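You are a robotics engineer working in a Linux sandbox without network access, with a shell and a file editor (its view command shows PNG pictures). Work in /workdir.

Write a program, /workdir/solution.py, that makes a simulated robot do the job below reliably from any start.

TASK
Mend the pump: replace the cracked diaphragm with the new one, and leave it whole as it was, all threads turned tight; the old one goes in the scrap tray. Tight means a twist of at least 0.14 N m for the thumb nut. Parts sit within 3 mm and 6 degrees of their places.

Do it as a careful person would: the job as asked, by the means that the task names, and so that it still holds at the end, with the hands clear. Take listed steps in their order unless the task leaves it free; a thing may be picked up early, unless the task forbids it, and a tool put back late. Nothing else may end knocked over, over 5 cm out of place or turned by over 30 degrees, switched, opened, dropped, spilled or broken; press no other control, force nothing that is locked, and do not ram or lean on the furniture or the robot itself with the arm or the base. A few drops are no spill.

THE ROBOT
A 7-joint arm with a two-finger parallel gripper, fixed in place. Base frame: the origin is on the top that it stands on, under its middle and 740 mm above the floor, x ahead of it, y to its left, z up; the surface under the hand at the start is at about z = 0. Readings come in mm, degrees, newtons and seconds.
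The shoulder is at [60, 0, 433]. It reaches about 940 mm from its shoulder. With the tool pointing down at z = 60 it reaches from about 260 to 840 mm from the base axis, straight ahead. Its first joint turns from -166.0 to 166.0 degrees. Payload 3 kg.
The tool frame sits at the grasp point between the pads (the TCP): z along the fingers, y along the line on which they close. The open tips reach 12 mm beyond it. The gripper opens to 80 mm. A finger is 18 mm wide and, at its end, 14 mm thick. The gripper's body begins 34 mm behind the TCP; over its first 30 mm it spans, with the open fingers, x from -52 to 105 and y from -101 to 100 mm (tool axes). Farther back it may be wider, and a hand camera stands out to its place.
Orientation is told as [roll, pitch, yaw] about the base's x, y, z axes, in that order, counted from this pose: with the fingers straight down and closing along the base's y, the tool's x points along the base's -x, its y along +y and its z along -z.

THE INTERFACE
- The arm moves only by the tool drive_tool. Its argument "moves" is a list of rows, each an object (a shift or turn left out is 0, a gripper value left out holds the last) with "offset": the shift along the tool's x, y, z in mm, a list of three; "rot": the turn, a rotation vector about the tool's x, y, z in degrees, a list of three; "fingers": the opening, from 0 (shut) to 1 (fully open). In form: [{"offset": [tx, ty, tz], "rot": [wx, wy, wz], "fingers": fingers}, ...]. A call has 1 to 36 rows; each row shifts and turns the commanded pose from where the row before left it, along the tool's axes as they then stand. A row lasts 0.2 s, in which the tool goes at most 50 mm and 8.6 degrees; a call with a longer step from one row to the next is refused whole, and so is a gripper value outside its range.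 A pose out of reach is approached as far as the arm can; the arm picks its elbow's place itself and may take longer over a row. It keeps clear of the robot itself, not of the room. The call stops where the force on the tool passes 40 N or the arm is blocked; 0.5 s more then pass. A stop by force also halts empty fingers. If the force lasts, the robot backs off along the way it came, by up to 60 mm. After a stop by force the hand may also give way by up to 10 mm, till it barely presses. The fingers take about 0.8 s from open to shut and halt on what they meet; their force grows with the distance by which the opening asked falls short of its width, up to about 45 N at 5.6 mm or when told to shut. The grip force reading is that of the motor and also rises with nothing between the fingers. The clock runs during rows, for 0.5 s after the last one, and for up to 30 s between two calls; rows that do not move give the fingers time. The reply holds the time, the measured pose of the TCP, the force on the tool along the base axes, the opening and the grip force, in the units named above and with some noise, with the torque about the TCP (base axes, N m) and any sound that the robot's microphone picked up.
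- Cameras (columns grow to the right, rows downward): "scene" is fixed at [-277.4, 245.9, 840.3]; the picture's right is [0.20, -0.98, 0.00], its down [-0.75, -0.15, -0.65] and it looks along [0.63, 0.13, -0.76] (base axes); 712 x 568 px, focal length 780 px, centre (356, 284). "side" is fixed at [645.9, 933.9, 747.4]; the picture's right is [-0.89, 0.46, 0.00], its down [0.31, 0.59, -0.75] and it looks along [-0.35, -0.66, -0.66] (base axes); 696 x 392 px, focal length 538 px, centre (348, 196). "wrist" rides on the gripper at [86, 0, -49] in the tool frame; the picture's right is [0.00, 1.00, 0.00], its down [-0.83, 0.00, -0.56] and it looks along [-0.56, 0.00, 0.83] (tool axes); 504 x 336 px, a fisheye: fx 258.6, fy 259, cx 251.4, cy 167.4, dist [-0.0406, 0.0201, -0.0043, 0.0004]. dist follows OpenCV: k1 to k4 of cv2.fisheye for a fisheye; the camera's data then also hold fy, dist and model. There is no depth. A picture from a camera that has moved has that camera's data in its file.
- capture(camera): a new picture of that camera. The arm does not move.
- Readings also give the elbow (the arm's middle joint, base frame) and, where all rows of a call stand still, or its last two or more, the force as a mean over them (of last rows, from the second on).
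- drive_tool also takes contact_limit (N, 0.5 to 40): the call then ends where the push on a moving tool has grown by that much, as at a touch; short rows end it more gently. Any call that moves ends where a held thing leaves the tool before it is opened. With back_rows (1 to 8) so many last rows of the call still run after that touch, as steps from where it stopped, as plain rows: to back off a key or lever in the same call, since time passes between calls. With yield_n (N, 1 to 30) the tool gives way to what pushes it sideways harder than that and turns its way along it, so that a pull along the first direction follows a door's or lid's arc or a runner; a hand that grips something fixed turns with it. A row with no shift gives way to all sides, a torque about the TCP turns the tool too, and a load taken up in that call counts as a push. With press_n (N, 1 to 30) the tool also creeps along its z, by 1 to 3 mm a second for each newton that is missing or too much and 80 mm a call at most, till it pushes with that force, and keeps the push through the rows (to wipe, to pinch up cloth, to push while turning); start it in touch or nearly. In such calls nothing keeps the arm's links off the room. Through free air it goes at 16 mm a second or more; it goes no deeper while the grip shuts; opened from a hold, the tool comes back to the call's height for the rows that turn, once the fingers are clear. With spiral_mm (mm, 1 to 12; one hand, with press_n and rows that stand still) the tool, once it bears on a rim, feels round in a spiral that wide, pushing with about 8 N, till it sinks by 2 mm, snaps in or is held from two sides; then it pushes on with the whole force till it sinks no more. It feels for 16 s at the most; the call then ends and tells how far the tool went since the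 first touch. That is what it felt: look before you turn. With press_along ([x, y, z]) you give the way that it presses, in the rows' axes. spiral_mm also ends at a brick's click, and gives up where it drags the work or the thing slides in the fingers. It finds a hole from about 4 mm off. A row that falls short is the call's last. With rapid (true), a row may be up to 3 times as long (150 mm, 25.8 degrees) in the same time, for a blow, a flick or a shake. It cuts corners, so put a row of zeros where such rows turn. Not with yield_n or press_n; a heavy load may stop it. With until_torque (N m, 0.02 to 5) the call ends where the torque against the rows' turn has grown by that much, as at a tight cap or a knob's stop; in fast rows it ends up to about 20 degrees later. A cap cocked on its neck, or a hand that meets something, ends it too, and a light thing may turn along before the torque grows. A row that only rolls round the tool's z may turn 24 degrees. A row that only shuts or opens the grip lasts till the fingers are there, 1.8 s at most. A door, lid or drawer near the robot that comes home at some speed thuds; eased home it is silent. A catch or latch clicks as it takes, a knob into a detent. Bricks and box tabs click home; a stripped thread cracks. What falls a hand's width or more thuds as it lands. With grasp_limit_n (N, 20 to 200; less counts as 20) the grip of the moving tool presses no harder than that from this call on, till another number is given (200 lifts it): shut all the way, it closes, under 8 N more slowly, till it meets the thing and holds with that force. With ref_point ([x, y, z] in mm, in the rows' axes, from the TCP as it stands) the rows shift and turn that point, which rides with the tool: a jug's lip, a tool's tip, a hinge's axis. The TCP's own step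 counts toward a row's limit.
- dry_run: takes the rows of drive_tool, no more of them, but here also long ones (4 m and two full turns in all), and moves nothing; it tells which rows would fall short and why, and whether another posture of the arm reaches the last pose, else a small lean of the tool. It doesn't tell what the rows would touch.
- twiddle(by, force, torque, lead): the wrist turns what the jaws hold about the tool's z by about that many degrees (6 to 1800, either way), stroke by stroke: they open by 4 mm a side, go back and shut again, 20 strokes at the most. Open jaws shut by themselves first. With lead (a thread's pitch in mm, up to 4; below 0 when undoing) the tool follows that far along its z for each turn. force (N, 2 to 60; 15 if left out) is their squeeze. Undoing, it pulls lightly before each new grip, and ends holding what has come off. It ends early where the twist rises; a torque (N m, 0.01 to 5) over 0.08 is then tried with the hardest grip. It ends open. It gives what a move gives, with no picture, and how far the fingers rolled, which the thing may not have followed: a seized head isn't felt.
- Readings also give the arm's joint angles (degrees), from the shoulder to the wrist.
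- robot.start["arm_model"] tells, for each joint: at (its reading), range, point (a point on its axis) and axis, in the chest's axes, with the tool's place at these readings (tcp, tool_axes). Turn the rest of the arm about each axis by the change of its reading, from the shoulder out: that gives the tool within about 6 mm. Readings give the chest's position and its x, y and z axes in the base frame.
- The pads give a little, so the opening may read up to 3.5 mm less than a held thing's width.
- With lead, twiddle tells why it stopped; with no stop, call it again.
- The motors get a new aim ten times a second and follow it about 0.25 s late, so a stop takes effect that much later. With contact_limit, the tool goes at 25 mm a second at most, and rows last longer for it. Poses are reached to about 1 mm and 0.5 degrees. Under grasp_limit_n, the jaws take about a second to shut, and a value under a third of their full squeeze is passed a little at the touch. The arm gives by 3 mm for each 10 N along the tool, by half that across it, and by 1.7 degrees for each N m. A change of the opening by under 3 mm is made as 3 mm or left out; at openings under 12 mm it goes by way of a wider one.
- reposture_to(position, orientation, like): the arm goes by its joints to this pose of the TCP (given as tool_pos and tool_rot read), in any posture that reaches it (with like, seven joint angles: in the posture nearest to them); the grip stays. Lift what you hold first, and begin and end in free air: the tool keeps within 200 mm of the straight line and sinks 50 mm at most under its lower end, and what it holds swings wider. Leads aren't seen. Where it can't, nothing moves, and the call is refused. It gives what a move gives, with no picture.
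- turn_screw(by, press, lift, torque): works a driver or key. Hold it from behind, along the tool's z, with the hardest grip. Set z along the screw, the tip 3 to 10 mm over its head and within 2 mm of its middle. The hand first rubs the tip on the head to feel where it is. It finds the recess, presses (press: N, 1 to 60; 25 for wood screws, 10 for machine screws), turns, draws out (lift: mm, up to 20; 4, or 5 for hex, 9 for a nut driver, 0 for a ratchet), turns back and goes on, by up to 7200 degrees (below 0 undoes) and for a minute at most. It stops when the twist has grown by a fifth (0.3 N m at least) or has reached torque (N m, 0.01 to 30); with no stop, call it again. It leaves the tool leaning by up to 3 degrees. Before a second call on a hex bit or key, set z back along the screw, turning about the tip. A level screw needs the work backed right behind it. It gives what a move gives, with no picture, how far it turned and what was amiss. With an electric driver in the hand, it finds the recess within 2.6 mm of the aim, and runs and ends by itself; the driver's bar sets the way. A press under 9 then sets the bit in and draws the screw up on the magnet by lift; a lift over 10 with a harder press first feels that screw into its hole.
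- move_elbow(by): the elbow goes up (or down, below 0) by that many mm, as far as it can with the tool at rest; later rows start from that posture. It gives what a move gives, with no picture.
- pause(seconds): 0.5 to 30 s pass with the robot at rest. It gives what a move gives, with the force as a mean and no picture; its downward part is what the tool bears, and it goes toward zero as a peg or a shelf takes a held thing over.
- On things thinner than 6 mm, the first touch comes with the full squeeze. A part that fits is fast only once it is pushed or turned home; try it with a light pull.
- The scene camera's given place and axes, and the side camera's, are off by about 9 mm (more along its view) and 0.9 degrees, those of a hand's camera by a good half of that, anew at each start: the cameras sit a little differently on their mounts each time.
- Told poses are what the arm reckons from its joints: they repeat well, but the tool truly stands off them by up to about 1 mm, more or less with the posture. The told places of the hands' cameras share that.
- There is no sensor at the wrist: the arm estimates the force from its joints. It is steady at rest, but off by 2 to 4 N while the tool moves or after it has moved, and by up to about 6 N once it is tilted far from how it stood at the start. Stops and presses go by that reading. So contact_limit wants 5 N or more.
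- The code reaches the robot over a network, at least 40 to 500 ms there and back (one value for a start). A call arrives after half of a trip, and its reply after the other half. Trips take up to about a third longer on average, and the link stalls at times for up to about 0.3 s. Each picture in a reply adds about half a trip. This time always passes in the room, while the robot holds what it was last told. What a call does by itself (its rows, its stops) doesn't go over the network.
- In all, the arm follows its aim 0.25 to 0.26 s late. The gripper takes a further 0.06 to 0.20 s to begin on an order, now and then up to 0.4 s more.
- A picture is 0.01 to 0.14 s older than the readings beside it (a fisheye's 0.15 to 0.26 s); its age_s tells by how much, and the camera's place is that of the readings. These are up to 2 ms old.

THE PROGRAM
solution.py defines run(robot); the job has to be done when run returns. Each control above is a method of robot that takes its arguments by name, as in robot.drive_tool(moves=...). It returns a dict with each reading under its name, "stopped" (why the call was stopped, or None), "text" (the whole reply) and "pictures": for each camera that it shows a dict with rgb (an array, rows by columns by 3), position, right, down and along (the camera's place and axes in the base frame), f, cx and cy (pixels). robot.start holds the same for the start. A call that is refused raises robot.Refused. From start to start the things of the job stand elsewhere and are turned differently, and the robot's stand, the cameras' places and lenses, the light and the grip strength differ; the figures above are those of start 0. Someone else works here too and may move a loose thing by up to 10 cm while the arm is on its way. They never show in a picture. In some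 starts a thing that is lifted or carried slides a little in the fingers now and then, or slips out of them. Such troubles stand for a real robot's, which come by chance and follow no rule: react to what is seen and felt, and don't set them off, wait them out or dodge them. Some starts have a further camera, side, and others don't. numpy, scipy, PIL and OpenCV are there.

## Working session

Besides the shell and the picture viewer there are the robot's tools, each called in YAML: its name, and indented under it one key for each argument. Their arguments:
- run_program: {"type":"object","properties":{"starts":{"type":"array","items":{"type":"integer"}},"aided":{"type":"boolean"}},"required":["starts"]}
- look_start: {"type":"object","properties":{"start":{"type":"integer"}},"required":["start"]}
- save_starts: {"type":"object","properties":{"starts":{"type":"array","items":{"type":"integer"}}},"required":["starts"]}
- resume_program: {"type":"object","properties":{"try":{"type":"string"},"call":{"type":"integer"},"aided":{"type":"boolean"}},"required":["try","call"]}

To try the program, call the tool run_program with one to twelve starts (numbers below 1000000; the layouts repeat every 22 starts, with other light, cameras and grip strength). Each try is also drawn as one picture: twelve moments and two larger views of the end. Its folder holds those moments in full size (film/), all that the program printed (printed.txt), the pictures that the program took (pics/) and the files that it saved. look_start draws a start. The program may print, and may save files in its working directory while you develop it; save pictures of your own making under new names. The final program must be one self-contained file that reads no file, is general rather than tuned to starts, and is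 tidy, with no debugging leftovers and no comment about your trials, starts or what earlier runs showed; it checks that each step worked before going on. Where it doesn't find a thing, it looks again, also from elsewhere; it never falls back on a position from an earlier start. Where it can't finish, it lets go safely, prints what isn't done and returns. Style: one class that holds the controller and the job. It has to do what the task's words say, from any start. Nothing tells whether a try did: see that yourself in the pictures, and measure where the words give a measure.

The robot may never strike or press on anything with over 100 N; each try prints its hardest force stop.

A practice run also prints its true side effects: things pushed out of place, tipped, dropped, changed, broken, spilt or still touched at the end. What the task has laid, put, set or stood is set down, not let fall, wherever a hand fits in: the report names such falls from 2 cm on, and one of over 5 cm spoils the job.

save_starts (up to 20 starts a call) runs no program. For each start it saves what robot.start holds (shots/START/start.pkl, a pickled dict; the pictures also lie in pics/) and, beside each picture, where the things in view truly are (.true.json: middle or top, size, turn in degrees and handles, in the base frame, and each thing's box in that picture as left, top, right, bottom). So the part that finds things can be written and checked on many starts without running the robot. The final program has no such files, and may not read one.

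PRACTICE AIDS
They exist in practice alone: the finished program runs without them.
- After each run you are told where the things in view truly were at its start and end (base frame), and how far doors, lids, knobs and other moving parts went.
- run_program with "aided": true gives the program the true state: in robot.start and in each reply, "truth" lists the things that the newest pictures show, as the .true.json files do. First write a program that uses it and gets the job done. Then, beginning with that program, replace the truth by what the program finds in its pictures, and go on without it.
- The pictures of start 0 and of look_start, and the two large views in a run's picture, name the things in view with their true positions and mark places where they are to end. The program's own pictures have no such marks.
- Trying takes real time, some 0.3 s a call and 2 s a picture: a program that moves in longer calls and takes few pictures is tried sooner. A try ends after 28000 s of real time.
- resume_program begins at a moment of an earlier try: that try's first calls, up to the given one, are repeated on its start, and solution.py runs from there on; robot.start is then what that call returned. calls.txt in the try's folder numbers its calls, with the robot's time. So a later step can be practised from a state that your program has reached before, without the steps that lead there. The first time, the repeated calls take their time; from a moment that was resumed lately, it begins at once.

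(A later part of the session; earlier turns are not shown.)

```bash
cd /workdir && cat dev/motion.py && sed -n 1,330p dev/job.py
```

```text
# ---------------------------------------------------------------- ways for the hand

SHOULDER = np.array([60.0, 0.0, 433.0])
CRUISE, LOFTY = 190.0, 380.0
WRIST_MIDDLE, WRIST_SPAN, ARM_RADIUS = -45.0, 136.0, 66.0


def azimuth(place):
    return bearing(place[:2] - SHOULDER[:2])


def easy_yaw(place):
    """The tool's yaw that puts the last joint in the middle of its range."""
    return azimuth(place) - WRIST_MIDDLE


def wrist_strain(pose):
    return wrap(yaw_of(pose) - easy_yaw(pose[:3, 3]))


def wrist_offset(pose):
    """How far out from the shoulder the wrist is, and how far above it."""
    wrist = apply(pose, (0, 0, -210)) - SHOULDER
    return math.hypot(*wrist[:2]) - 88, wrist[2]


def forearm(pose):
    """The middles of balls that about cover the wrist and the forearm, which bulges to its left."""
    hub, axis = apply(pose, (0, 0, -210)), pose[:3, 2]
    span, out = math.dist(hub, SHOULDER), unit(hub - SHOULDER)
    along = min(326.0, (326 ** 2 - 430 ** 2 + span ** 2) / (2 * span))
    back = unit(SHOULDER + along * out + (80 + math.sqrt(326 ** 2 - along ** 2)) * unit(UP - out[2] * out) - hub)
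    left = unit(np.cross(axis, back))
    wrist = hub + 88 * np.cross(left, axis)
    return np.array([hub - 25 * axis, wrist, wrist + 70 * left, wrist + 100 * back + 55 * left, wrist + 200 * back + 20 * left])


def raised(pose, z):
    """The pose at another height, drawn away from the base as far as the folded elbow needs."""
    pose = shifted(pose, (z - pose[2, 3]) * UP)
    out, up = wrist_offset(pose)
    return shifted(pose, polar(max(0.0, math.sqrt(max(0.0, 205 ** 2 - up ** 2)) - out), azimuth(pose[:3, 3])))


def way_down(pose, top, step=40):
    return [raised(pose, z) for z in np.arange(top, max(60, pose[2, 3] + 4), -step)] + [pose]


def backed(tool, by):
    return tool @ frame(-by * UP)


def rows_along(poses, strain, step, swing=8.4):
    """Rows that lead through the poses, turning the way that keeps the last joint in its range."""
    rows, last = [], poses[0]
    strains = [strain + wrap(wrist_strain(last) - strain)] + [wrist_strain(pose) for pose in poses[1:]]
    for start, goal, turn in zip(poses, poses[1:], np.diff(strains)):
        turn += wrap(azimuth(goal[:3, 3]) - azimuth(start[:3, 3]))
        rest, way = turn_between(frame(turn=turn * UP) @ start, goal), goal[:3, 3] - start[:3, 3]
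        count = max(1, math.ceil(max(np.linalg.norm(way) / step, (abs(turn) + np.linalg.norm(rest)) / swing)))
        for share in np.arange(1, count + 1) / count:
            pose = frame(turn=share * turn * UP) @ start @ frame(turn=share * rest)
            pose[:3, 3] = start[:3, 3] + share * way
            rows.append({'offset': (inverse(last) @ pose)[:3, 3].tolist(), 'rot': turn_between(last, pose).tolist()})
            last = pose
    return rows


def roll(by, lead=0.0):
    """Rows that roll the tool round its z, following a thread's lead."""
    count = max(1, math.ceil(abs(by) / 24))
    return [{'rot': [0, 0, by / count], 'offset': [0, 0, lead * by / count / 360]}] * count



# ---------------------------------------------------------------- the job

STUD_TIP, NUT_SEAT, NUT_START, TRAY_FLOOR = 125.0, 118.0, 122.6, 4.0
WALL_SLANT, ON_EDGE = 0.35, 76.0
TURNING_HEIGHT, STROKE, PITCH, STROKES = 147.3, 264.0, 0.8, 8
TIGHT, TIGHT_ENOUGH = 0.23, 0.17
LIKELY, TRIES = 0.5, 12


class PumpRepair:
    """Takes the pump apart, swaps its diaphragm and builds it up again."""

    def __init__(self, robot):
        self.robot = robot
        self.read(robot.start)
        self.aim, self.mount = self.tool, np.eye(4)
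        self.pump = self.ground = self.walls = None
        self.held = self.grip = None
        self.taken_spots = []
        self.nuts = [Thing('thumb nut', NUT, 'brass', (14, 48), 26, NUT_SEAT, repeat=1, lies=(0, 68, 90, 180),
                           lodges=(35, 68, 90, 125, 155), sure=0.88, width=24, grip=26, elbow_room=32) for _ in LUGS]
        self.head = Thing('pump head', HEAD, 'black', (35, 95), 23, 109, repeat=360, grip=13.5)
        self.ring = Thing('seal ring', RING, 'orange', (18, 60), 4.6, 104, repeat=1, lies=(0,), lodges=(18, 38, 60),
                          width=6, grip=12.7, sinks=3.5, elbow_room=45)
        self.valve = Thing('valve plate', VALVE, 'white', (22, 80), 16.5, 92)
        self.old = Thing('cracked diaphragm', OLD, 'brown', (35, 90), 12, 80)
        self.new = Thing('new diaphragm', NEW, 'blue', (35, 90), 12, 80)
        self.tray = Thing('scrap tray', TRAY, 'yellow', (70, 230), 28, repeat=180, lies=(0,))
        self.leaflet = Thing('leaflet', LEAFLET, 'paper', (300, 500), 266)
        self.parts = [*self.nuts, self.head, self.valve, self.old, self.new, self.ring]
        self.things = [*self.parts, self.tray, self.leaflet]

    # ------------------------------------------------------------ the arm

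    def read(self, reply):
        self.reply = reply
        self.tool = frame(reply['tool_pos'])
        self.tool[:3, :3] = Rotation.from_euler('xyz', reply['tool_rot'], degrees=True).as_matrix() @ FINGERS_DOWN
        self.lift_force, self.width = reply['ft_force'][2], reply['gripper_width']
        self.joints = reply['joint angles']

    def drive(self, rows, trust=0.5, **options):
        """Runs rows and tells whether the tool arrived; trust is how far the reading corrects the reckoned aim."""
        for first in range(0, len(rows), 36):
            batch = rows[first:first + 36]
            self.read(self.robot.drive_tool(moves=batch, **options))
            for row in batch:
                self.aim = self.aim @ frame(row.get('offset', (0, 0, 0)), row.get('rot', (0, 0, 0)))
            miss, twist = (inverse(self.aim) @ self.tool)[:3, 3], turn_between(self.aim, self.tool)
            if self.reply['stopped'] or np.linalg.norm(miss) > 6 or np.linalg.norm(twist) > 4:
                self.aim = self.tool
                return False
            self.aim = self.aim @ frame(trust * miss, trust * twist)
        return True

    def rows_to(self, poses, step=45.0, swing=8.4):
        return rows_along([self.aim, *poses], WRIST_MIDDLE - self.joints[6], step, swing)

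    def move(self, *poses, step=45.0, **options):
        return self.drive(self.rows_to(poses, step) + [{}], **options)

    def feel(self, pose, force, step=4.0):
        """Moves slowly until the tool touches something; tells whether it got all the way without."""
        return self.drive(self.rows_to([pose], step), trust=0.0, contact_limit=force)

    def fingers(self, opening):
        self.drive([{'fingers': opening / 80}], trust=0.0)

    def ceiling(self, *poses):
        """The height at which the hand crosses the bench; a held part goes no higher than the pump makes it."""
        if self.held is None:
            return CRUISE
        points = np.concatenate([skeleton(hand(round(self.width))), apply(self.grip, skeleton(self.held.body))])
        tops = [apply(part.pose, skeleton(part.body))[:, 2].max() for part in self.parts if part is not self.held and self.on_pump(part)]
        return max([STUD_TIP + 4, *tops]) + 8 - min((points @ pose[2, :3]).min() for pose in poses)

    def way_up(self, *poses, step=40):
        return way_down(self.aim, self.ceiling(self.aim, *poses), step)[-2::-1]

    def way_to(self, pose, step=40):
        return self.way_up(pose, step=step) + way_down(pose, self.ceiling(self.aim, pose))

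    def reachable(self, pose, *further):
        """Asks whether the arm, once it is up, gets to a pose and on through further ones."""
        text = self.robot.dry_run(moves=self.rows_to([*self.way_to(pose), *further], 150, 40))['text']
        short = re.findall(r'\d+', text.partition('(')[0]) if 'fall short' in text else []
        return all(int(row) <= len(self.way_up(pose)) for row in short)

    def rise(self):
        for step in (40, NO_LIMIT):
            if not self.way_up() or self.move(*self.way_up(step=step)):
                return

    def unwind(self):
        """Goes up high and puts the elbow back over the line from the shoulder to the tool."""
        self.rise()
        place = (self.pump if self.pump is not None else self.aim)[:3, 3] * [1, 1, 0] + LOFTY * UP
        self.move(shifted(self.aim, place - self.aim[:3, 3]))
        like = [azimuth(place), 0, 0, self.joints[3], 0, self.joints[5], WRIST_MIDDLE]
        try:
            self.read(self.robot.reposture_to(position=place.tolist(), orientation=[0, 0, wrap(easy_yaw(place))], like=like))
            self.aim = self.tool
        except self.robot.Refused:
            pass

    def travel(self, pose):
        """Goes up, across and down to a pose; tells whether the hand got there with what it held."""
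        if (self.held is None and abs(self.joints[2]) > 100 and self.aim[2, 3] > CRUISE - 6
                and math.dist(pose[:2, 3], SHOULDER[:2]) > 300):
            self.unwind()
        for attempt, step in enumerate((40, NO_LIMIT, 40)):
            if attempt == 2 and not self.reply['stopped']:
                self.unwind()
            arrived = self.move(*self.way_to(pose, step))
            if self.dropped():
                return False
            if arrived:
                return True
        return False

    def dropped(self):
        """Tells whether the held part has left the fingers, and notes about where it fell."""
        if self.held is None or self.width > min(8, self.held.width / 3):
            return False
        fallen = self.tool @ self.grip
        self.held.pose = level(fallen[:3, 3] * [1, 1, 0], yaw_of(fallen))
        self.held.astray = self.held.fell = True
        self.held = None
        self.rise()
        return True

    # ------------------------------------------------------------ seeing

    def look(self):
        view = make_view(self.robot.capture(camera='wrist')['pictures']['wrist'])
        view.pose = view.pose @ self.mount
        view.hand = [(hand(self.width), self.tool)]
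        return view

    def scene(self, *but):
        """All that is known to stand on the bench, and what is in the hand."""
        placed = [(item.body, self.tool @ self.grip if item is self.held else item.pose)
                  for item in self.things if item.pose is not None and not any(item is other for other in but)]
        return [(MOTOR, self.pump), *placed]

    def look_round(self, place, z):
        """Three views from over a place, a third of a turn apart."""
        self.travel(hand_at((*place[:2], z), easy_yaw(place) - 120))
        views = [self.look()]
        for _ in range(2):
            self.drive(roll(-120) + [{}])
            views.append(self.look())
        return views

    def pump_sightings(self):
        """Views in which to seek the pump: those at hand, then new ones from along the bench."""
        yield [make_view(picture) for picture in self.robot.start['pictures'].values()]
        yield [make_view(self.robot.capture(camera=name)['pictures'][name]) for name in self.robot.start['pictures']]
        for swing in (0, -40, 40, -80):
            yield self.look_round(SHOULDER + polar(430, azimuth(self.robot.start['tool_pos']) + swing), LOFTY)

    def find_pump(self):
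        """Finds the pump and, by it, how the hand's camera truly sits; gives the views from high over it."""
        for views in self.pump_sightings():
            rough = best_of(map(pump_in, views))
            if rough.score < LIKELY:
                continue
            high = self.look_round(rough.pose[:3, 3], LOFTY)
            rough = best_of(map(pump_in, high))
            if rough.score < 0.8 * LIKELY:
                continue
            place, near = rough.pose[:3, 3], []
            for k in range(3):
                self.travel(hand_at(place + polar(35, 120 * k, CRUISE), easy_yaw(place) + 120 - 120 * k))
                near.append(self.look())
            found = max((fit(high + near, PUMP, rough.pose @ frame(turn=turn * UP), reaches=(8, 5, 3, 2), roam=16,
                             mount_freedom=(6, 6, 10, 1, 1, 1)) for turn in (0, 120, 240)), key=lambda f: f.score)
            if found.score > 0.62:
                self.pump, self.mount = found.pose, found.mount
                for view in high:
                    view.pose = view.pose @ self.mount
                return high
        raise RuntimeError('the pump is not to be found')

    def survey(self):
        """Learns where the pump, the loose things and the free bench are."""
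        views = self.find_pump()
        for part in (self.head, self.valve, self.old):
            part.pose = shifted(self.pump, part.seat * UP)
        for nut, lug in zip(self.nuts, LUGS):
            nut.pose = self.pump @ frame(polar(STUD_CIRCLE, lug, NUT_SEAT))
        for item in (self.new, self.tray):
            found = best_of(self.recognise([view], item) for view in views)
            item.pose = found.pose if found.score > LIKELY else None
        self.ground, self.walls = free_bench(views, self.pump[:3, 3], self.scene())
        found = leaflet_in(views, self.pump, self.walls, self.scene())
        if found.score > LIKELY:
            self.leaflet.pose = found.pose
            self.walls[self.gaps(self.leaflet, outline(self.walls, self.pump[:3, 3])) < 35] = NO_LIMIT

    def candidates(self, views, item):
        """Points of the bench where views show an unexplained patch of the thing's paint."""
        places, centre = [], self.pump[:3, 3]
        for view in views:
            for place in patches(view, item.paint, item.height / 2, item.across, self.scene(item)):
                in_bounds = math.dist(place, centre) < 600 and (self.ground is None or margin(self.ground, centre, place) > -70)
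                if in_bounds and all(math.dist(place[:2], other[:2]) > 15 for other in places):
                    places.append(place * [1, 1, 0])
        return places

    def on_pump(self, item):
        return item.pose is not None and item.pose[2, 3] > 60 and math.dist(item.pose[:2, 3], self.pump[:2, 3]) < 65

    def taken(self, item, pose):
        """Tells whether a nut is taken for another one."""
        return pose is not None and item.body is NUT and any(
            nut is not item and math.dist(apply(nut.pose, NUT_HEAD * UP), apply(pose, NUT_HEAD * UP)) < 15 for nut in self.nuts)

    def stud_poses(self, part):
        """The ways in which a part may hang or sit on the studs."""
        if part.body is NUT:
            poses = [self.pump @ frame(polar(STUD_CIRCLE, lug, NUT_START)) for lug in LUGS]
            return [pose for pose in poses if not self.taken(part, pose)]
        return [self.pump @ level(z * UP, turn) for z in np.arange(part.seat, STUD_TIP + 3, 4)
                for turn in np.arange(0, part.repeat, 60)]

    def recognise(self, views, item):
        """The best fit of a thing in views: where it was, on the studs, or wherever its paint shows."""
        around, fits = self.scene(item), []
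        if item.pose is not None:
            fits.append(search(views, item.body, [item.pose], around, roam=8))
        for place in self.candidates(views, item):
            fits.append(search(views, item.body, resting_poses(item, place), around, roam=30 if item is self.tray else 14))
        if item.seat is not None and len(views) == 2:
            fits.append(search(views, item.body, self.stud_poses(item), around, roam=4, freedom=LOOSE))
            if best_of(fits).score < item.sure:
                between = [self.pump @ level(item.seat * UP, turn) for turn in np.arange(0, item.repeat, 10)]
                fits.append(search(views, item.body, between, around, roam=24, freedom=LOOSE))
                fits += lodged(views, item, around)
        return best_of(found for found in fits if not self.taken(item, found.pose))

    def recognise_valve(self, views):
        """The best fit of the valve plate, which may have lost its ring."""
        fits = []
        for self.valve.body in (VALVE, BARE_VALVE):
            fits.append(self.recognise(views, self.valve))
        if fits[0].score >= fits[1].score - 0.03 and self.ring.pose is None:
            self.valve.body = VALVE
        return fits[self.valve.body is BARE_VALVE]

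    def views_over(self, place):
        """Takes two views of a place, one by one, from the travelling height and not across the pump."""
        out, from_pump = math.dist(place[:2], SHOULDER[:2]), place[:2] - self.pump[:2, 3]
        stand = SHOULDER * [1, 1, 0] + polar(np.clip(out, 300, 740), azimuth(place), CRUISE)
        while self.gaps(self.leaflet, stand[None] + 30 * UP)[0] < 110:
            stand += 10 * unit(self.pump[:3, 3] + CRUISE * UP - stand)
        yaw = yaw_of(self.aim)
        if out > 740 or out < 280:
            yaw = azimuth(place) + 180 * (out > 740)
        elif 25 < np.linalg.norm(from_pump) < 140:
            yaw = bearing(from_pump) + 180
        strain = np.clip(wrap(yaw - easy_yaw(stand)), -WRIST_SPAN, WRIST_SPAN)
        self.travel(hand_at(stand, easy_yaw(stand) + strain))
        yield self.look()
        self.drive(roll(math.copysign(80, strain)) + [{}])
        yield self.look()

    def places_to_try(self, item):
        """Where to look for a thing: where it was, at the pump, then at whatever views from high up show of its paint."""
        if item.pose is not None:
            yield item.pose[:3, 3]
            yield self.pump[:3, 3]
        for x, y in ((0, 0), (0, -130), (230, -60), (-230, -60)):
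            stand = apply(self.pump, (x, y, 0))
            if 280 < math.dist(stand[:2], SHOULDER[:2]) < 740:
                places = self.candidates(self.look_round(stand, LOFTY), item)
                yield from [place for place in sorted(places, key=lambda p: math.dist(p, stand))
                            if margin(self.walls, self.pump[:3, 3], place) > 0][:5]

    def locate(self, item):
        """Finds where a thing lies now, and gives the views that showed it."""
        for place in self.places_to_try(item):
            for _ in range(3):
                taking = self.views_over(place)
                views = [next(taking)]
                known = item.pose is not None and not item.astray
                found = search(views, item.body, [item.pose] if known else [], self.scene(item), roam=8)
                if found.score < item.sure:
                    views.append(next(taking))
                    found = self.recognise_valve(views) if item is self.valve else self.recognise(views, item)
                if found.score < LIKELY:
                    break
                if math.dist(found.pose[:2, 3], place[:2]) < 45:
                    item.pose, item.astray = squared(item, found.pose), False
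                    return views
                place, item.pose, item.astray = found.pose[:3, 3], found.pose, True
        raise RuntimeError(f'the {item.name} is not to be found')

    def measure_grip(self):
        """Looks at how the held part sits in the fingers; tells whether it could be made out."""
        view, part = self.look(), self.held
        around, best = self.scene(part), Record(score=0.0)
        for slide, tip in itertools.product((0, 4, 8), (0, 12, -12, 26, -26)):
            guess = self.tool @ frame(slide * UP, (0, tip, 0)) @ self.grip
            found = fit([view], part.body, guess, around, (2, 2, 3, 4, 4, 4), (6, 4, 2, 2), roam=6)
            best = found if found.score > best.score + 0.03 else best
            if best.score > (0.85 if part.body is NUT else 0.62):
                break
        if best.score > LIKELY:
            self.grip = inverse(self.tool) @ best.pose
        return best.score > LIKELY

    # ------------------------------------------------------------ planning

    def gaps(self, item, points):
        """How far points are from a thing, if its place is known."""
        return np.full(len(points), NO_LIMIT) if item.pose is None else distances(item.body, apply(inverse(item.pose), points))

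    def room(self, poses, opening, but=None):
        """How near the hand comes to anything in these poses of the tool."""
        body, centre, placed = hand(round(opening)), self.pump[:3, 3], self.scene(but, self.held)
        things, marks = joined(placed), np.concatenate([apply(pose, skeleton(other)) for other, pose in placed])
        points = skeleton(body)
        tips = points[:, 2] > -1
        least = np.inf
        for tool in poses:
            at, arm = apply(tool, points), forearm(tool)
            least = min(least, (at[:, 2] + 3 * tips).min(), distances(things, at[tips] + 3 * UP).min(),
                        distances(body, apply(inverse(tool), marks)).min(), self.gaps(self.leaflet, at).min() - 4,
                        min(distances(things, arm).min(), arm[:, 2].min()) - ARM_RADIUS,
```

```bash
cd /workdir && sed -n 330,640p dev/job.py
```

```text
                        min(distances(things, arm).min(), arm[:, 2].min()) - ARM_RADIUS,
                        (margin(self.walls, centre, at) + WALL_SLANT * at[:, 2]).min(),
                        (margin(self.walls, centre, arm) + WALL_SLANT * arm[:, 2]).min() - ARM_RADIUS)
            if least < 0:
                break
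        return least

    def room_to_lay(self, tool):
        return self.room([raised(tool, tool[2, 3] + rise) for rise in (0, 20, 45, 90, 150)], self.width + 10)

    def nut_grips(self, nut):
        """Grips on a nut with their openings and costs; the best leave it least to turn before it stands."""
        axis, points = nut.pose[:3, 2], apply(nut.pose, skeleton(NUT))
        for turn, lean in itertools.product(range(0, 360, 15), (0, 12, -12, 24, -24, -29, 35, 45, 52)):
            tool = backed(hand_at(apply(nut.pose, NUT_HEAD * UP), bearing(axis) + turn, lean), nut.grip - NUT_HEAD)
            across = apply(inverse(tool), points)[:, 1]
            tool = tool @ frame((0, (across.max() + across.min()) / 2, 0))
            lowest = apply(tool, [(9, 0, 12), (-9, 0, 12)])[:, 2].min()
            x, y, z = axis @ tool[:3, :3]
            needed = math.degrees(math.atan2(x, -z))
            cost = 90 * abs(y) + 0.3 * abs(needed) + 0.3 * abs(lean) + max(0, needed - 50, -28 - needed)
            yield shifted(tool, max(0, points[:, 2].min() + 1.5 - lowest) * UP), np.ptp(across) + 12, cost

    def ring_grips(self, ring):
        """Grips on the wall of the ring, which squashes if it is taken across."""
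        for turn, side, higher in itertools.product(range(30, 390, 60), (-24, 24), (0, 0.6, 1.2)):
            place = apply(ring.pose, polar(side, turn + 90)) + (ring.grip + higher) * UP
            yield hand_at(place, yaw_of(ring.pose) + turn), ring.width + 14, 8 * higher

    def plate_grips(self, part):
        """Grips across the body of a flat part, between its lugs and off the head's ports."""
        face = face_up(part)
        height = part.grip if face is part.pose else max(part.grip, part.height)
        for turn, lean in itertools.product(range(30, 390, 60), (0,) if self.on_pump(part) else (0, 10, -10, 20, -20, 30)):
            if part is not self.head or turn % 180 != 90:
                tool = face @ hand_at((height + 9 * abs(math.sin(math.radians(lean)))) * UP, turn, lean)
                awkward = face is part.pose and abs(wrist_strain(self.seating(part, inverse(tool) @ face))) > WRIST_SPAN
                yield tool, part.width + 14, 0.7 * abs(lean) + 3 * (turn % 120 != 30) + 30 * awkward

    def lug_grips(self, part):
        """Grips on a lug of a part that lies upside down, with the camera away from its body."""
        for lug, lean in itertools.product(LUGS[:1] if part is self.head else LUGS, (-14, -7, 0)):
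            depth = 10 if part is self.head else 10.5 - 9 * math.sin(math.radians(-lean))
            pivot = polar(STUD_CIRCLE, 180 - lug, part.height - depth + 4)
            yield backed(face_up(part) @ hand_at(pivot, -lug, lean), 8), 27, lean / 2 - 60

    def odd_grips(self, part):
        """Grips across any round piece of a part, for one that lies too awkwardly for the usual ones."""
        body = joined([(part.body, part.pose)])
        for k in np.flatnonzero(body.round & (body.size[:, 2] > 5)):
            radius, _, length = body.size[k]
            for turn, lean, depth in itertools.product(range(0, 360, 30), (0, 14, -14, 28, -28, 42), (6, 9, 12)):
                across = body.pose[k, :3, :3] @ polar(1, turn)
                slope = math.degrees(math.asin(np.clip(across[2], -1, 1)))
                tool = hand_at(apply(body.pose[k], length / 2 * UP), bearing(across) - 90) @ frame(turn=(-slope, 0, 0))
                tool = backed(tool @ frame(turn=(0, lean, 0)), depth)
                if abs(slope) < 40 and distances(hand(round(2 * radius + 4)), apply(inverse(tool) @ part.pose, skeleton(part.body))).min() > 1:
                    yield tool, 2 * radius + 12, abs(slope) + 0.5 * abs(lean) + depth - radius / 2

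    def choose(self, part, grips):
        """Of grips with their openings and costs, the best that is clear of the part's neighbours and within reach."""
        grips = sorted(((cost + abs(wrist_strain(tool)) / 40 + 45 * sum(alike(tool, other) for other in part.shunned), tool, opening)
                        for tool, opening, cost in grips if abs(wrist_strain(tool)) < WRIST_SPAN + 14), key=lambda grip: grip[0])
        best = None
        for cost, tool, opening in grips:
            if best is not None and cost - 10 >= best[0]:
                break
            hover = backed(tool, 45)
            poses = [backed(tool, by) for by in (0, 12, 26, 45)] + [raised(hover, hover[2, 3] + rise) for rise in (40, 100)]
            room = self.room(poses, opening, part)
            cost -= min(room, 10)
            if room > 0.5 and (best is None or cost < best[0] - 0.5) and self.reachable(tool):
                best = cost, tool, opening
        return best and best[1:]

    def best_grip(self, part):
        """The tool's pose and opening for taking a part; None if there is no way."""
        kind = self.nut_grips if part.body is NUT else self.ring_grips if part is self.ring else self.plate_grips
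        grips = list(kind(part))
        if part in (self.head, self.valve, self.new) and tilt_of(part.pose) > 150 and not self.on_pump(part):
            grips += self.lug_grips(part)
        return self.choose(part, grips) or self.choose(part, self.odd_grips(part))

    def seating(self, part, grip):
        """The tool's pose that seats a part so held: as it was, or where that is free as is easiest on the wrist."""
        turns = (0, 120, 240) if part in (self.new, self.ring) else (0,)
        return min((self.pump @ level((part.seat + part.sinks) * UP, turn) @ inverse(grip) for turn in turns),
                   key=lambda pose: abs(wrist_strain(pose)))

    def free_spots(self, part):
        """Places of the bench where a part can be stood and taken up again, those near the pump and in the open first."""
        centre = self.pump[:3, 3]
        spots = centre + np.array([polar(r, a) for r in range(130, 400, 12) for a in range(0, 360, 4)])
        rings = spots[:, None] + (part.elbow_room + 5) * np.array([polar(1, a) for a in range(0, 360, 15)])
        out, radius = np.linalg.norm(spots[:, :2] - SHOULDER[:2], axis=1), np.linalg.norm(spots - centre, axis=1)
        rim, wall = (cdist(spots, outline(limits, centre)).min(1) for limits in (self.ground, self.walls))
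        tray = self.gaps(self.tray, spots + UP)
        others = [(item.pose[:3, 3], item.elbow_room) for item in self.parts if item.pose is not None and item is not part]
        spare = np.min([radius - 165, 710 - out, wall - 105, self.gaps(self.leaflet, spots) - 110,
                        2 * (tray - part.elbow_room - 25), 3 * margin(self.ground, centre, rings).min(1),
                        *(2 * (np.linalg.norm(spots[:, :2] - place[:2], axis=1) - part.elbow_room - room)
                          for place, room in others + self.taken_spots)], axis=0)
        cost = radius - np.minimum(np.minimum(rim, tray + 70), 170) + 10 * np.maximum(-spare, 0)
        return [spots[k] for k in np.argsort(cost) if spare[k] > -35 and out[k] > 310]

    def lowered(self, tool, top):
        """The tool's pose, at the height where the held part rests on a top."""
        return rested(self.held.body, tool @ self.grip, top) @ inverse(self.grip)

    def stances(self):
        """Leans of the tool for standing the held part on the bench: as upright as the bench allows, then less."""
        axis = self.grip[:3, 2] * (1 if self.held.body is NUT or self.grip[2, 2] < 0 else -1)
        about, points = unit(np.cross(axis, -UP)), skeleton(hand(round(self.width)))
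        for lean in np.arange(min(angle_between(axis, -UP), 60), -3, -2):
            tool = self.lowered(hand_at((0, 0, 0), 0) @ frame(turn=lean * about), 0)
            if (apply(tool, points)[:, 2] + 3 * (points[:, 2] > -1)).min() > 2.5:
                break
        return [frame(turn=share * lean * about) for share in ((1, 0.8, 0.4, 0) if lean > 6 else (1,))]

    def standing(self):
        """A free spot of the bench, and the pose of the tool that stands the held part on it."""
        spots = self.free_spots(self.held)[:160]
        for stance in self.stances():
            for spot in spots[:10] + spots[10::4]:
                for strain in (0, -45, 45, -90, 90, -135, 135):
                    tool = hand_at(spot, easy_yaw(spot) + strain) @ stance
                    tool = self.lowered(shifted(tool, (spot - (tool @ self.grip)[:3, 3]) * [1, 1, 0]), 0)
                    if self.room_to_lay(tool) > 2 and self.reachable(tool):
                        return spot, tool
        raise RuntimeError(f'there is no room to put the {self.held.name} down')

    def swivel(self, tool):
        """From a pose at which a part, held by a lug, stands on edge: the poses that lay it over on its underside."""
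        pivot, about = apply(inverse(self.grip), 8 * UP), tool[:3, 1]
        part, poses = tool @ self.grip, []
        for tilt in np.arange(tilt_of(part) - 6, 10, -6):
            points = apply(part, skeleton(self.held.body))
            foot = points[points[:, 2].argmin()]
            part = rested(self.held.body, frame(foot, 6 * about) @ frame(-foot) @ part, 0)
            turned = frame(turn=np.interp(tilt, (10, 64), (-ON_EDGE, 0)) * about) @ tool
            poses.append(shifted(turned, apply(part, pivot) - apply(turned, 8 * UP) - 2.5 * UP))
        return poses, part

    def tipping(self):
        """A free spot of the bench and the pose of the tool that stands the held part on edge there."""
        for spot in self.free_spots(self.held)[:240:3]:
            for strain in (0, 30, -30, 60, -60, 90, -90, 120, -120):
                tool = hand_at(spot, easy_yaw(spot) + strain, ON_EDGE)
                tool = self.lowered(shifted(tool, -28 * unit(np.cross(tool[:3, 1], UP))), 0)
                poses = self.swivel(tool)[0]
                if (self.gaps(self.leaflet, forearm(tool)).min() > 160 and self.room_to_lay(tool) > 10
                        and self.room(poses[::2], 25) > 2 and self.reachable(tool, *poses[::4])):
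                    return spot, tool
        raise RuntimeError(f'there is no room to turn the {self.held.name} over')

    def scrapping(self):
        """Poses of the tool that lay the held part in the tray, the plainest first."""
        options, points = [], apply(self.grip, skeleton(self.held.body))
        for x, y, lean, strain in itertools.product(range(-40, 41, 10), range(-20, 21, 10), (0, 12, -12, 24, -24, 32), range(-135, 136, 15)):
            place = apply(self.tray.pose, (x, y, 0))
            tool = frame(place, polar(lean, azimuth(place) + 90)) @ hand_at((0, 0, 0), easy_yaw(place) + strain)
            inside = np.abs(apply(inverse(self.tray.pose) @ tool, points)[:, :2]).max(0)
            tool = shifted(tool, (TRAY_FLOOR - apply(tool, points)[:, 2].min()) * UP)
            stretch = math.hypot(*wrist_offset(tool))
            if inside[0] < 68 and inside[1] < 58 and stretch < 708:
                options.append((abs(lean) + math.hypot(x, y) / 5 + abs(strain) / 30 + max(0, 330 - stretch) / 3, tool))
        return [tool for _, tool in sorted(options, key=lambda option: option[0])]

    # ------------------------------------------------------------ handling

    def pick(self, part, far_views):
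        """Takes a located part and lifts it clear; tells whether it is in the hand."""
        grip = self.best_grip(part)
        if grip is None:
            raise RuntimeError(f'the {part.name} lies where the hand cannot take it')
        tool, opening = grip
        part.astray = True
        part.shunned.append(tool)
        self.fingers(opening)
        if not self.travel(backed(tool, 45)):
            return False
        view, around = self.look(), self.scene(part)
        found = fit([*far_views, view], part.body, part.pose, around, LOOSE)
        if (fit([view], part.body, found.pose, around, (0.5,) * 6, (2,)).score < LIKELY
                or angle_between(found.pose[:3, 2], part.pose[:3, 2]) > 15):
            return False
        mend = correction(part, part.pose, found.pose)
        tool, part.pose = mend @ tool, mend @ part.pose
        self.move(backed(tool, 28), step=15)
        self.feel(tool, 10, step=5)
        if math.dist(self.tool[:3, 3], tool[:3, 3]) < 3:
            self.fingers(0)
            if max(part.width / 7 + 1, opening - 25) < self.width < opening - 4:
                self.held, self.grip = part, inverse(self.tool) @ part.pose
                return self.lift_off()
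            self.fingers(opening)
        self.move(backed(self.aim, 45), step=10)
        return False

    def lift_off(self):
        """Draws the held part back until it is clear of the studs or of what it lay among."""
        bottom = (self.aim @ self.grip)[2, 3]
        way = 35.0 if tilt_of(self.aim) < 172 else max(12.0, STUD_TIP + 6 - bottom if bottom > 60 else 0)
        free = self.feel(backed(self.aim, way), 25, step=5)
        if self.dropped():
            return False
        if free:
            self.held.shunned.clear()
        else:
            self.let_go()
        return free

    def let_go(self):
        part = self.held
        part.pose, part.astray, part.fell, self.held = self.tool @ self.grip, True, False, None
        self.fingers(self.width + 10)
        self.move(shifted(self.aim, 16 * UP), step=8)
        self.rise()

    def set_down(self, tool, top):
        """Lowers the held part onto a top at a pose of the tool and lets go; tells whether it did."""
        if not self.travel(raised(tool, tool[2, 3] + 32)):
            return False
        self.measure_grip()
        tool = self.lowered(tool, top)
        self.move(shifted(tool, 14 * UP), step=10)
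        if not self.dropped():
            self.feel(shifted(tool, -6 * UP), 6, step=3)
        if self.held is None or self.dropped() or self.tool[2, 3] > tool[2, 3] + 9:
            return False
        part = self.held
        self.let_go()
        part.pose, part.astray = level((*part.pose[:2, 3], top), yaw_of(part.pose)), tilt_of(part.pose) > 8
        return True

    def turn_over(self, tool):
        """Stands the held part on edge and lays it over, so that its lug swivels between the fingers."""
        if not self.travel(shifted(tool, 14 * UP)):
            return
        self.feel(shifted(tool, -12 * UP), 6, step=3)
        if self.dropped():
            return
        part, (poses, laid) = self.held, self.swivel(tool)
        poses = [shifted(pose, (self.tool[2, 3] - tool[2, 3]) * UP) for pose in poses]
        self.drive([{'fingers': 0}], trust=0.0, grasp_limit_n=20)
        self.drive(self.rows_to(poses, 4, 4), trust=0.0, contact_limit=30)
        self.let_go()
        self.drive([{}], grasp_limit_n=200)
        part.pose = level(laid[:3, 3] * [1, 1, 0], yaw_of(laid))

    def park(self):
        """Stands the held part on a spot of the bench that is seen to be free; one held by a lug is turned over."""
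        self.measure_grip()
        while self.held is not None:
            part = self.held
            by_lug = self.width < part.width - 30 and tilt_of(self.grip) < 20 and self.grip[0, 3] < -35
            spot, tool = self.tipping() if by_lug else self.standing()
            over = hand_at(spot, yaw_of(tool)) if by_lug else tool
            if self.travel(raised(over, max(self.ceiling(over), 150))):
                disc = spot + np.array([polar(r * part.elbow_room, a) for r in (0.2, 0.45, 0.7, 0.9) for a in range(0, 360, 15)])
                colour, shown = bench_colours(self.look(), disc, self.scene())
                if np.sum(shown & ((colour[:, 0] < -0.3) | (np.abs(colour[:, 1:]).max(1) > 0.2))) < 3:
                    self.turn_over(tool) if by_lug else self.set_down(tool, 0)
            if self.held is not None:
                self.taken_spots.append((spot, 25.0))

    def scrap(self):
        """Lays the held part in the tray."""
        self.locate(self.tray)
        if self.held is None:
            return
        self.measure_grip()
        roomy = (tool for tool in self.scrapping() if self.room_to_lay(tool) > 2)
        tool = next((tool for tool in itertools.islice(roomy, 500) if self.reachable(tool)), None)
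        if tool is None:
            raise RuntimeError('the hand does not reach into the scrap tray')
        self.set_down(tool, TRAY_FLOOR)

    def thread_on(self):
        """Puts the held part over the studs and down on its seat; a poor grip is first mended on the bench."""
        part = self.held
        clear = STUD_TIP + 7 - part.seat

        def seated():
            return self.seating(part, self.grip)

        if (not self.measure_grip() or self.width < part.width - 15 or tilt_of(seated()) < 176
                or abs(wrist_strain(seated())) > WRIST_SPAN + 14):
            return self.park()
        if not self.travel(shifted(seated(), (clear + 10) * UP)):
            return None
        for x, y, turn in ((0, 0, 0), (0, 0, 0), (1.2, 0, 0), (-1.2, 0, 0), (0, 1.2, 0), (0, -1.2, 0), (0, 0, 1.6), (0, 0, -1.6)):
            if not self.measure_grip() or self.room([seated()], self.width + 10) < 0.3:
                break
            tool = self.pump @ level((x, y, 0), turn) @ inverse(self.pump) @ seated()
            for above in (clear + 2, clear - 3):
                self.move(shifted(tool, above * UP), step=4, trust=0.7)
            if self.dropped():
                return None
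            if self.feel(shifted(tool, (clear - 14) * UP), 8, step=1.5):
                self.feel(shifted(tool, -5 * UP), 12)
            if self.dropped():
                return None
            if self.tool[2, 3] < tool[2, 3] + 2.2:
                self.let_go()
                part.astray = False
                return None
            self.feel(shifted(self.aim, (tool[2, 3] + clear + 4 - self.aim[2, 3]) * UP), 25)
            if self.dropped():
                return None
        return self.park()
```

```bash
cd /workdir && sed -n 640,880p dev/job.py; cat dev/dbg.py
```

```text
        return self.park()

    def bring(self, part, put, there):
        """Takes a part and puts it somewhere, over again until it is seen to be there."""
        for _ in range(TRIES):
            if self.held is None:
                views = self.locate(part)
                if there(part):
                    return
                if not self.pick(part, views):
                    continue
            put()
        raise RuntimeError(f'the {part.name} would not go to its place')

    def parked(self, part):
        return part.pose[2, 3] < 30 and math.dist(part.pose[:2, 3], self.pump[:2, 3]) > 100

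    def in_tray(self, part):
        if self.on_pump(part):
            return False
        self.locate(self.tray)
        x, y, z = apply(inverse(self.tray.pose) @ part.pose, part.height / 2 * UP)
        return abs(x) < 55 and abs(y) < 45 and z < 16 and not (part.fell and self.best_grip(part))

    def close_views(self, z):
        """Two views of the pump's top from close by."""
        place = self.pump[:3, 3]
        self.travel(hand_at(place + z * UP, easy_yaw(place) - 60))
        first = self.look()
        self.drive(roll(-120) + [{}])
        return [first, self.look()]

    def at_home(self, part, home, views):
        """Tells whether views show a part at a pose."""
        found = fit(views, part.body, part.pose, self.scene(part), LOOSE)
        off = inverse(home) @ found.pose
        good = (found.score > LIKELY and np.linalg.norm(off[:3, 3]) < 2.5 and tilt_of(off) < 6
                and abs(wrap(yaw_of(off), part.repeat)) < 4)
        part.pose = home if good else found.pose
        return good

    def seated(self, part):
        return self.on_pump(part) and self.at_home(part, shifted(self.pump, part.seat * UP), self.close_views(165))

    # ------------------------------------------------------------ the nuts

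    def over_stud(self, lug, strain, z=TURNING_HEIGHT):
        stud = apply(self.pump, polar(STUD_CIRCLE, lug, z))
        return hand_at(stud, easy_yaw(stud) + strain)

    def straddle(self, pose):
        """Lowers the open fingers round a nut on its stud."""
        self.fingers(34)
        for _ in range(3):
            if self.travel(shifted(pose, 16 * UP)):
                self.feel(pose, 10)
                if math.dist(self.tool[:3, 3], pose[:3, 3]) < 3.5:
                    return
            self.unwind()
        raise RuntimeError('the fingers do not get round a thumb nut')

    def regrip(self, start):
        """Opens and rolls the fingers back to a stroke's beginning."""
        self.drive([{'fingers': 34 / 80}] + roll(wrist_strain(self.aim) - wrist_strain(start)))
        self.move(start)

    def strokes(self, lug, way, count):
        """Turns a nut on (way 1) or off (way -1) stroke by stroke, and ends open at a stroke's beginning."""
        start = self.over_stud(lug, way * STROKE / 2)
        stroke = [{'fingers': 0}] + roll(way * STROKE, PITCH) + [{}, {'fingers': 34 / 80}] + roll(-way * STROKE)
        for _ in range(count):
            if not self.drive(self.rows_to([start]) + stroke):
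                self.straddle(start)
        self.move(start)

    def pull_test(self):
        """Pulls lightly at the held nut; tells whether the thread holds the hand back."""
        self.drive([{'offset': [0, 0, -2]}], trust=0.0)
        before = self.tool[2, 3]
        self.drive([{'offset': [0, 0, -1.5]}] * 2 + [{}], trust=0.0)
        return self.tool[2, 3] - before < 1.7

    def release_nut(self, lug, way):
        """Eases the pull on a nut, opens, and goes back to a stroke's beginning."""
        self.drive([{'offset': [0, 0, 2]}] * 2, trust=0.0)
        self.regrip(self.over_stud(lug, way * STROKE / 2))

    def hold_nut(self, nut):
        """Notes that the fingers hold a nut that stood loose on its stud."""
        self.held, self.grip = nut, frame((TURNING_HEIGHT - NUT_START) * UP, (0, 180, 0))

    def unscrew(self, nut, lug):
        """Turns a nut off its stud and stands it on the bench."""
        self.straddle(self.over_stud(lug, -STROKE / 2))
        self.strokes(lug, -1, STROKES)
        for _ in range(TRIES):
            self.drive([{'fingers': 0}] + roll(-STROKE, PITCH), trust=0.0)
            if not self.pull_test():
                break
            self.release_nut(lug, -1)
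        else:
            raise RuntimeError('a thumb nut does not come off')
        self.hold_nut(nut)
        self.lift_off()
        self.bring(nut, self.park, self.parked)

    def catch(self, lug):
        """Gives the held nut its first turn on a stud; tells whether the thread has caught it."""
        self.drive([{'offset': [0, 0, 0.7]}] + roll(STROKE, PITCH), trust=0.0)
        if self.dropped():
            return False
        if self.pull_test():
            self.held.pose, self.held = self.pump @ frame(polar(STUD_CIRCLE, lug, NUT_START)), None
            self.release_nut(lug, 1)
            return True
        self.feel(shifted(self.aim, 8 * UP), 15)
        self.dropped()
        return False

    def start_nut(self, lug):
        """Sets the held nut on its stud and starts it; a poor grip is first mended on the bench."""
        start = self.over_stud(lug, STROKE / 2, STUD_TIP + 16 + self.held.grip)
        for x, y in ((0, 0), (0, 0), (1.3, 0), (-1.3, 0), (0, 1.3), (0, -1.3)):
            if tilt_of(start @ self.grip) > 10:
                break
            if not self.travel(start):
                return False
            if not self.measure_grip() or tilt_of(start @ self.grip) > 6 or math.hypot(*self.grip[:2, 3]) > 2.8:
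                break
            stud = apply(self.pump, polar(STUD_CIRCLE, lug, NUT_START) + (x, y, 0))
            tool = shifted(start, stud - (start @ self.grip)[:3, 3])
            if tool[2, 3] < TURNING_HEIGHT - 1.5:
                break
            for above in (12, 6):
                self.move(shifted(tool, above * UP), step=4, trust=0.7)
            if not self.dropped():
                self.feel(shifted(tool, -5 * UP), 6, step=1)
            if self.held is not None and not self.dropped() and self.catch(lug):
                return True
            if self.held is None:
                return False
        self.park()
        return False

    def on_stud(self, nut, lug):
        place = apply(inverse(self.pump) @ nut.pose, (0, 0, 0))
        return tilt_of(nut.pose) < 12 and math.dist(place[:2], polar(STUD_CIRCLE, lug)[:2]) < 5 and 112 < place[2] < 129

    def screw_on(self, nut, lug):
        """Fetches a nut and runs it down its stud."""
        for _ in range(TRIES):
            views = self.locate(nut) if self.held is None else None
            if self.held is None and self.on_stud(nut, lug):
                self.straddle(self.over_stud(lug, STROKE / 2))
                self.fingers(0)
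                self.hold_nut(nut)
                caught = self.catch(lug)
            else:
                caught = (self.held is not None or self.pick(nut, views)) and self.start_nut(lug)
            if caught:
                self.strokes(lug, 1, STROKES - 1)
                nut.pose = self.pump @ frame(polar(STUD_CIRCLE, lug, NUT_SEAT))
                return
        raise RuntimeError('a thumb nut does not catch on its stud')

    def tighten(self, lug):
        """Turns a nut on until it has twice running stood the twist that counts as tight; tells whether it did."""
        start, felt = self.over_stud(lug, STROKE / 2), 0
        self.straddle(start)
        for stroke in range(TRIES):
            self.fingers(0)
            gripped = abs(self.width - self.nuts[0].width) < 3
            self.drive([{'rot': [0, 0, 12]}] * int(STROKE / 12), trust=0.0, until_torque=TIGHT if stroke < 4 else TIGHT_ENOUGH)
            felt = felt + 1 if gripped and 'torque' in (self.reply['stopped'] or '') else 0
            if felt == 2:
                break
            self.regrip(start)
        self.fingers(34)
        return felt == 2

    # ------------------------------------------------------------ the steps in their order

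    def take_apart(self):
        for nut, lug in zip(self.nuts, LUGS):
            self.unscrew(nut, lug)
        for part in (self.head, self.valve):
            self.bring(part, self.park, self.parked)

    def scrap_old(self):
        self.bring(self.old, self.scrap, self.in_tray)

    def build_up(self):
        for part in (self.new, self.valve, self.ring, self.head):
            if part is self.ring:
                self.valve.body, part.pose = BARE_VALVE, shifted(self.pump, part.seat * UP)
            self.bring(part, self.thread_on, self.seated)

    def fasten(self):
        loose = list(zip(self.nuts, LUGS))
        for again in range(3):
            for nut, lug in loose:
                if again:
                    self.unscrew(nut, lug)
                self.screw_on(nut, lug)
            tight = [self.tighten(lug) for _, lug in loose]
            views = self.close_views(CRUISE)
            loose = [(nut, lug) for (nut, lug), felt in zip(loose, tight)
                     if not (felt and self.at_home(nut, self.pump @ frame(polar(STUD_CIRCLE, lug, NUT_SEAT)), views))]
            if not loose:
                return
        raise RuntimeError('a thumb nut does not come tight')

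    def withdraw(self):
        """Puts down whatever is held and takes the hand clear."""
        try:
            for _ in range(3):
                if self.held is not None:
                    self.park()
        except (RuntimeError, self.robot.Refused) as trouble:
            print(f'Could not put a part down: {trouble}')
        if self.held is None:
            self.fingers(max(self.width, 40))
        self.rise()
        self.move(shifted(self.aim, max(0.0, 280 - self.aim[2, 3]) * UP))

    def work(self):
        steps = [('find the pump', self.survey), ('take the pump apart', self.take_apart),
                 ('lay the cracked diaphragm in the scrap tray', self.scrap_old),
                 ('fit the new diaphragm, the valve plate and the head', self.build_up),
                 ('turn the thumb nuts tight', self.fasten)]
        try:
            while steps:
                steps[0][1]()
                steps.pop(0)
            print('The pump is mended.')
        except (RuntimeError, self.robot.Refused) as trouble:
            print(f'Stopped: {trouble}. Not done: ' + '; '.join(name for name, _ in steps) + '.')
        self.withdraw()


import pickle, traceback, time
CLUMSY = 0.0
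class Dbg(PumpRepair):
    def __init__(self, robot):
        self.logf = open('log.txt', 'w'); self.shots = []; self.depth = 0; self.drops = 0; self.rng = np.random.default_rng(sum(int(np.asarray(p['rgb'], float).sum()) for p in robot.start['pictures'].values()))
        super().__init__(robot)
    def log(self, *a):
        print(f"{self.reply['time']:.0f}", ' ' * self.depth + ' '.join(str(x) for x in a), file=self.logf, flush=True)
    def reachable(self, pose, *further):
        ok = super().reachable(pose, *further)
        if not ok:
            self.nos = getattr(self, 'nos', 0) + 1
            if self.nos % 40 == 20: self.log('NO', self.nos, _d(pose), self.robot.dry_run(moves=self.rows_to([*self.way_to(pose), *further], 150, 40))['text'][:200])
        return ok
    lastw = None
    def fingers(self, opening):
        super().fingers(opening)
        if opening == 0: self.lastw = self.width
    def look(self):
        c = self.robot.capture(camera='wrist'); p = c['pictures']['wrist']
        view = make_view(p); view.pose = view.pose @ self.mount; view.hand = [(hand(self.width), self.tool)]
        q = {k: v for k, v in p.items() if k != 'rgb'}; q['png'] = cv2.imencode('.png', np.asarray(p['rgb']))[1]
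        self.shots.append(dict(tag=f"{self.reply['time']:.0f}s", pic=q, tool=self.tool, w=self.width, mount=self.mount, pump=self.pump, truth=c.get('truth'),
                               poses=[i.pose for i in self.things], held=self.held and [i is self.held for i in self.things].index(True), names=[i.name for i in self.things], bare=self.valve.body is BARE_VALVE, grip=self.grip, limits=self.ground is not None and (self.ground, self.walls)))
        view.n = len(self.shots) - 1
        return view
    def drive(self, rows, trust=0.5, **o):
        if CLUMSY and self.held is not None and not o and len(rows) > 4 and not any('fingers' in x for x in rows) and abs(rows[0].get('rot', [0, 0, 0])[2]) < 10 and self.rng.random() < CLUMSY and self.drops < 5:
            k = self.rng.integers(0, min(len(rows), 30) - 1); rows = [dict(x) for x in rows[:k + 3]] + [{}] * 2; rows[k]['fingers'] = (self.width + 8) / 80
            super().drive(rows, trust); super().drive([{'fingers': 0}]); self.log('CLUMSY', self.held.name, self.reply['tool_pos']); self.drops += 1
            return False
        ok = super().drive(rows, trust, **o); r = self.reply
        why = (r['stopped'] or 'SHORT').replace('the force on the tool', 'F').replace('stopped in ', '')
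        if not ok: self.log('!', r['tool_pos'], round(r['tool_rot'][2]), 'w', r['gripper_width'], 'q', round(r['joint angles'][2]), round(r['joint angles'][6]), why[:20] if 'changed' in why or 'torque' in why else why[:60])
        for k in r:
            if 'sound' in k or 'hear' in k or 'micro' in k: self.log('SOUND', r[k])
        return ok
def _d(x):
    if isinstance(x, np.ndarray) and x.shape == (4, 4): return f"({x[0,3]:.1f},{x[1,3]:.1f},{x[2,3]:.1f} y{yaw_of(x):.1f} t{min(tilt_of(x),180-tilt_of(x)) if tilt_of(x)>150 else tilt_of(x):.1f}{'v' if tilt_of(x)>150 else ''})"
    if isinstance(x, np.ndarray): return str(x.round().astype(int).tolist())
    if hasattr(x, 'name'): return x.name.split()[0]
    if hasattr(x, 'score'): return f"{x.score:.2f}{_d(x.pose)}"
    if isinstance(x, tuple): return ' '.join(map(_d, x))
    if isinstance(x, float): return f'{x:.0f}'
    if isinstance(x, list) and x and hasattr(x[0], 'colour'): return ''.join(map(_d, x))
    if hasattr(x, 'colour'): return f"#{getattr(x,'n','')}"
    return '' if x is None or callable(x) or isinstance(x, list) else str(x)
def _wrap(name, top):
    f = getattr(PumpRepair, name)
    def g(self, *a, **k):
        if top: self.log(name, *map(_d, a)); self.depth += 1
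        try: r = f(self, *a, **k)
        finally: self.depth -= top
        more = ''
        if name == 'measure_grip': more = f"#{len(self.shots)-1} {_d(self.grip)} w{self.width}"
        if name == 'pull_test': more = f"F {self.lift_force} z {self.tool[2,3]}"
        if name == 'survey': more = f"{_d(self.pump)} mount {self.mount[:3,3].round(1)}"
        if name == 'tighten': more = ' '
        if name == 'pick' and not r: more = f'w{self.lastw}'
        if name == 'dropped' and not r: return r
        if name == 'locate': more = _d(a[0].pose)
        if name == 'at_home': more = _d(self.lastfit)
        if not top or more or r is False: self.log(name + '=', *([] if top else map(_d, a)), _d(r), more)
        return r
    setattr(Dbg, name, g)
for _n in 'turn_over survey unscrew bring pick park scrap thread_on screw_on start_nut tighten unwind set_down withdraw'.split(): _wrap(_n, 1)
for _n in 'locate recognise measure_grip best_grip at_home pull_test dropped'.split(): _wrap(_n, 0)
_fit = fit
def fit(*a, **k):
    Dbg.lastfit = _fit(*a, **k); return Dbg.lastfit
def run(robot):
    job = Dbg(robot)
    try: job.work()
    except Exception: traceback.print_exc(file=job.logf); print(traceback.format_exc()[-300:])
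    finally: job.logf.flush(); pickle.dump(job.shots, open('shots.pkl', 'wb'))
```

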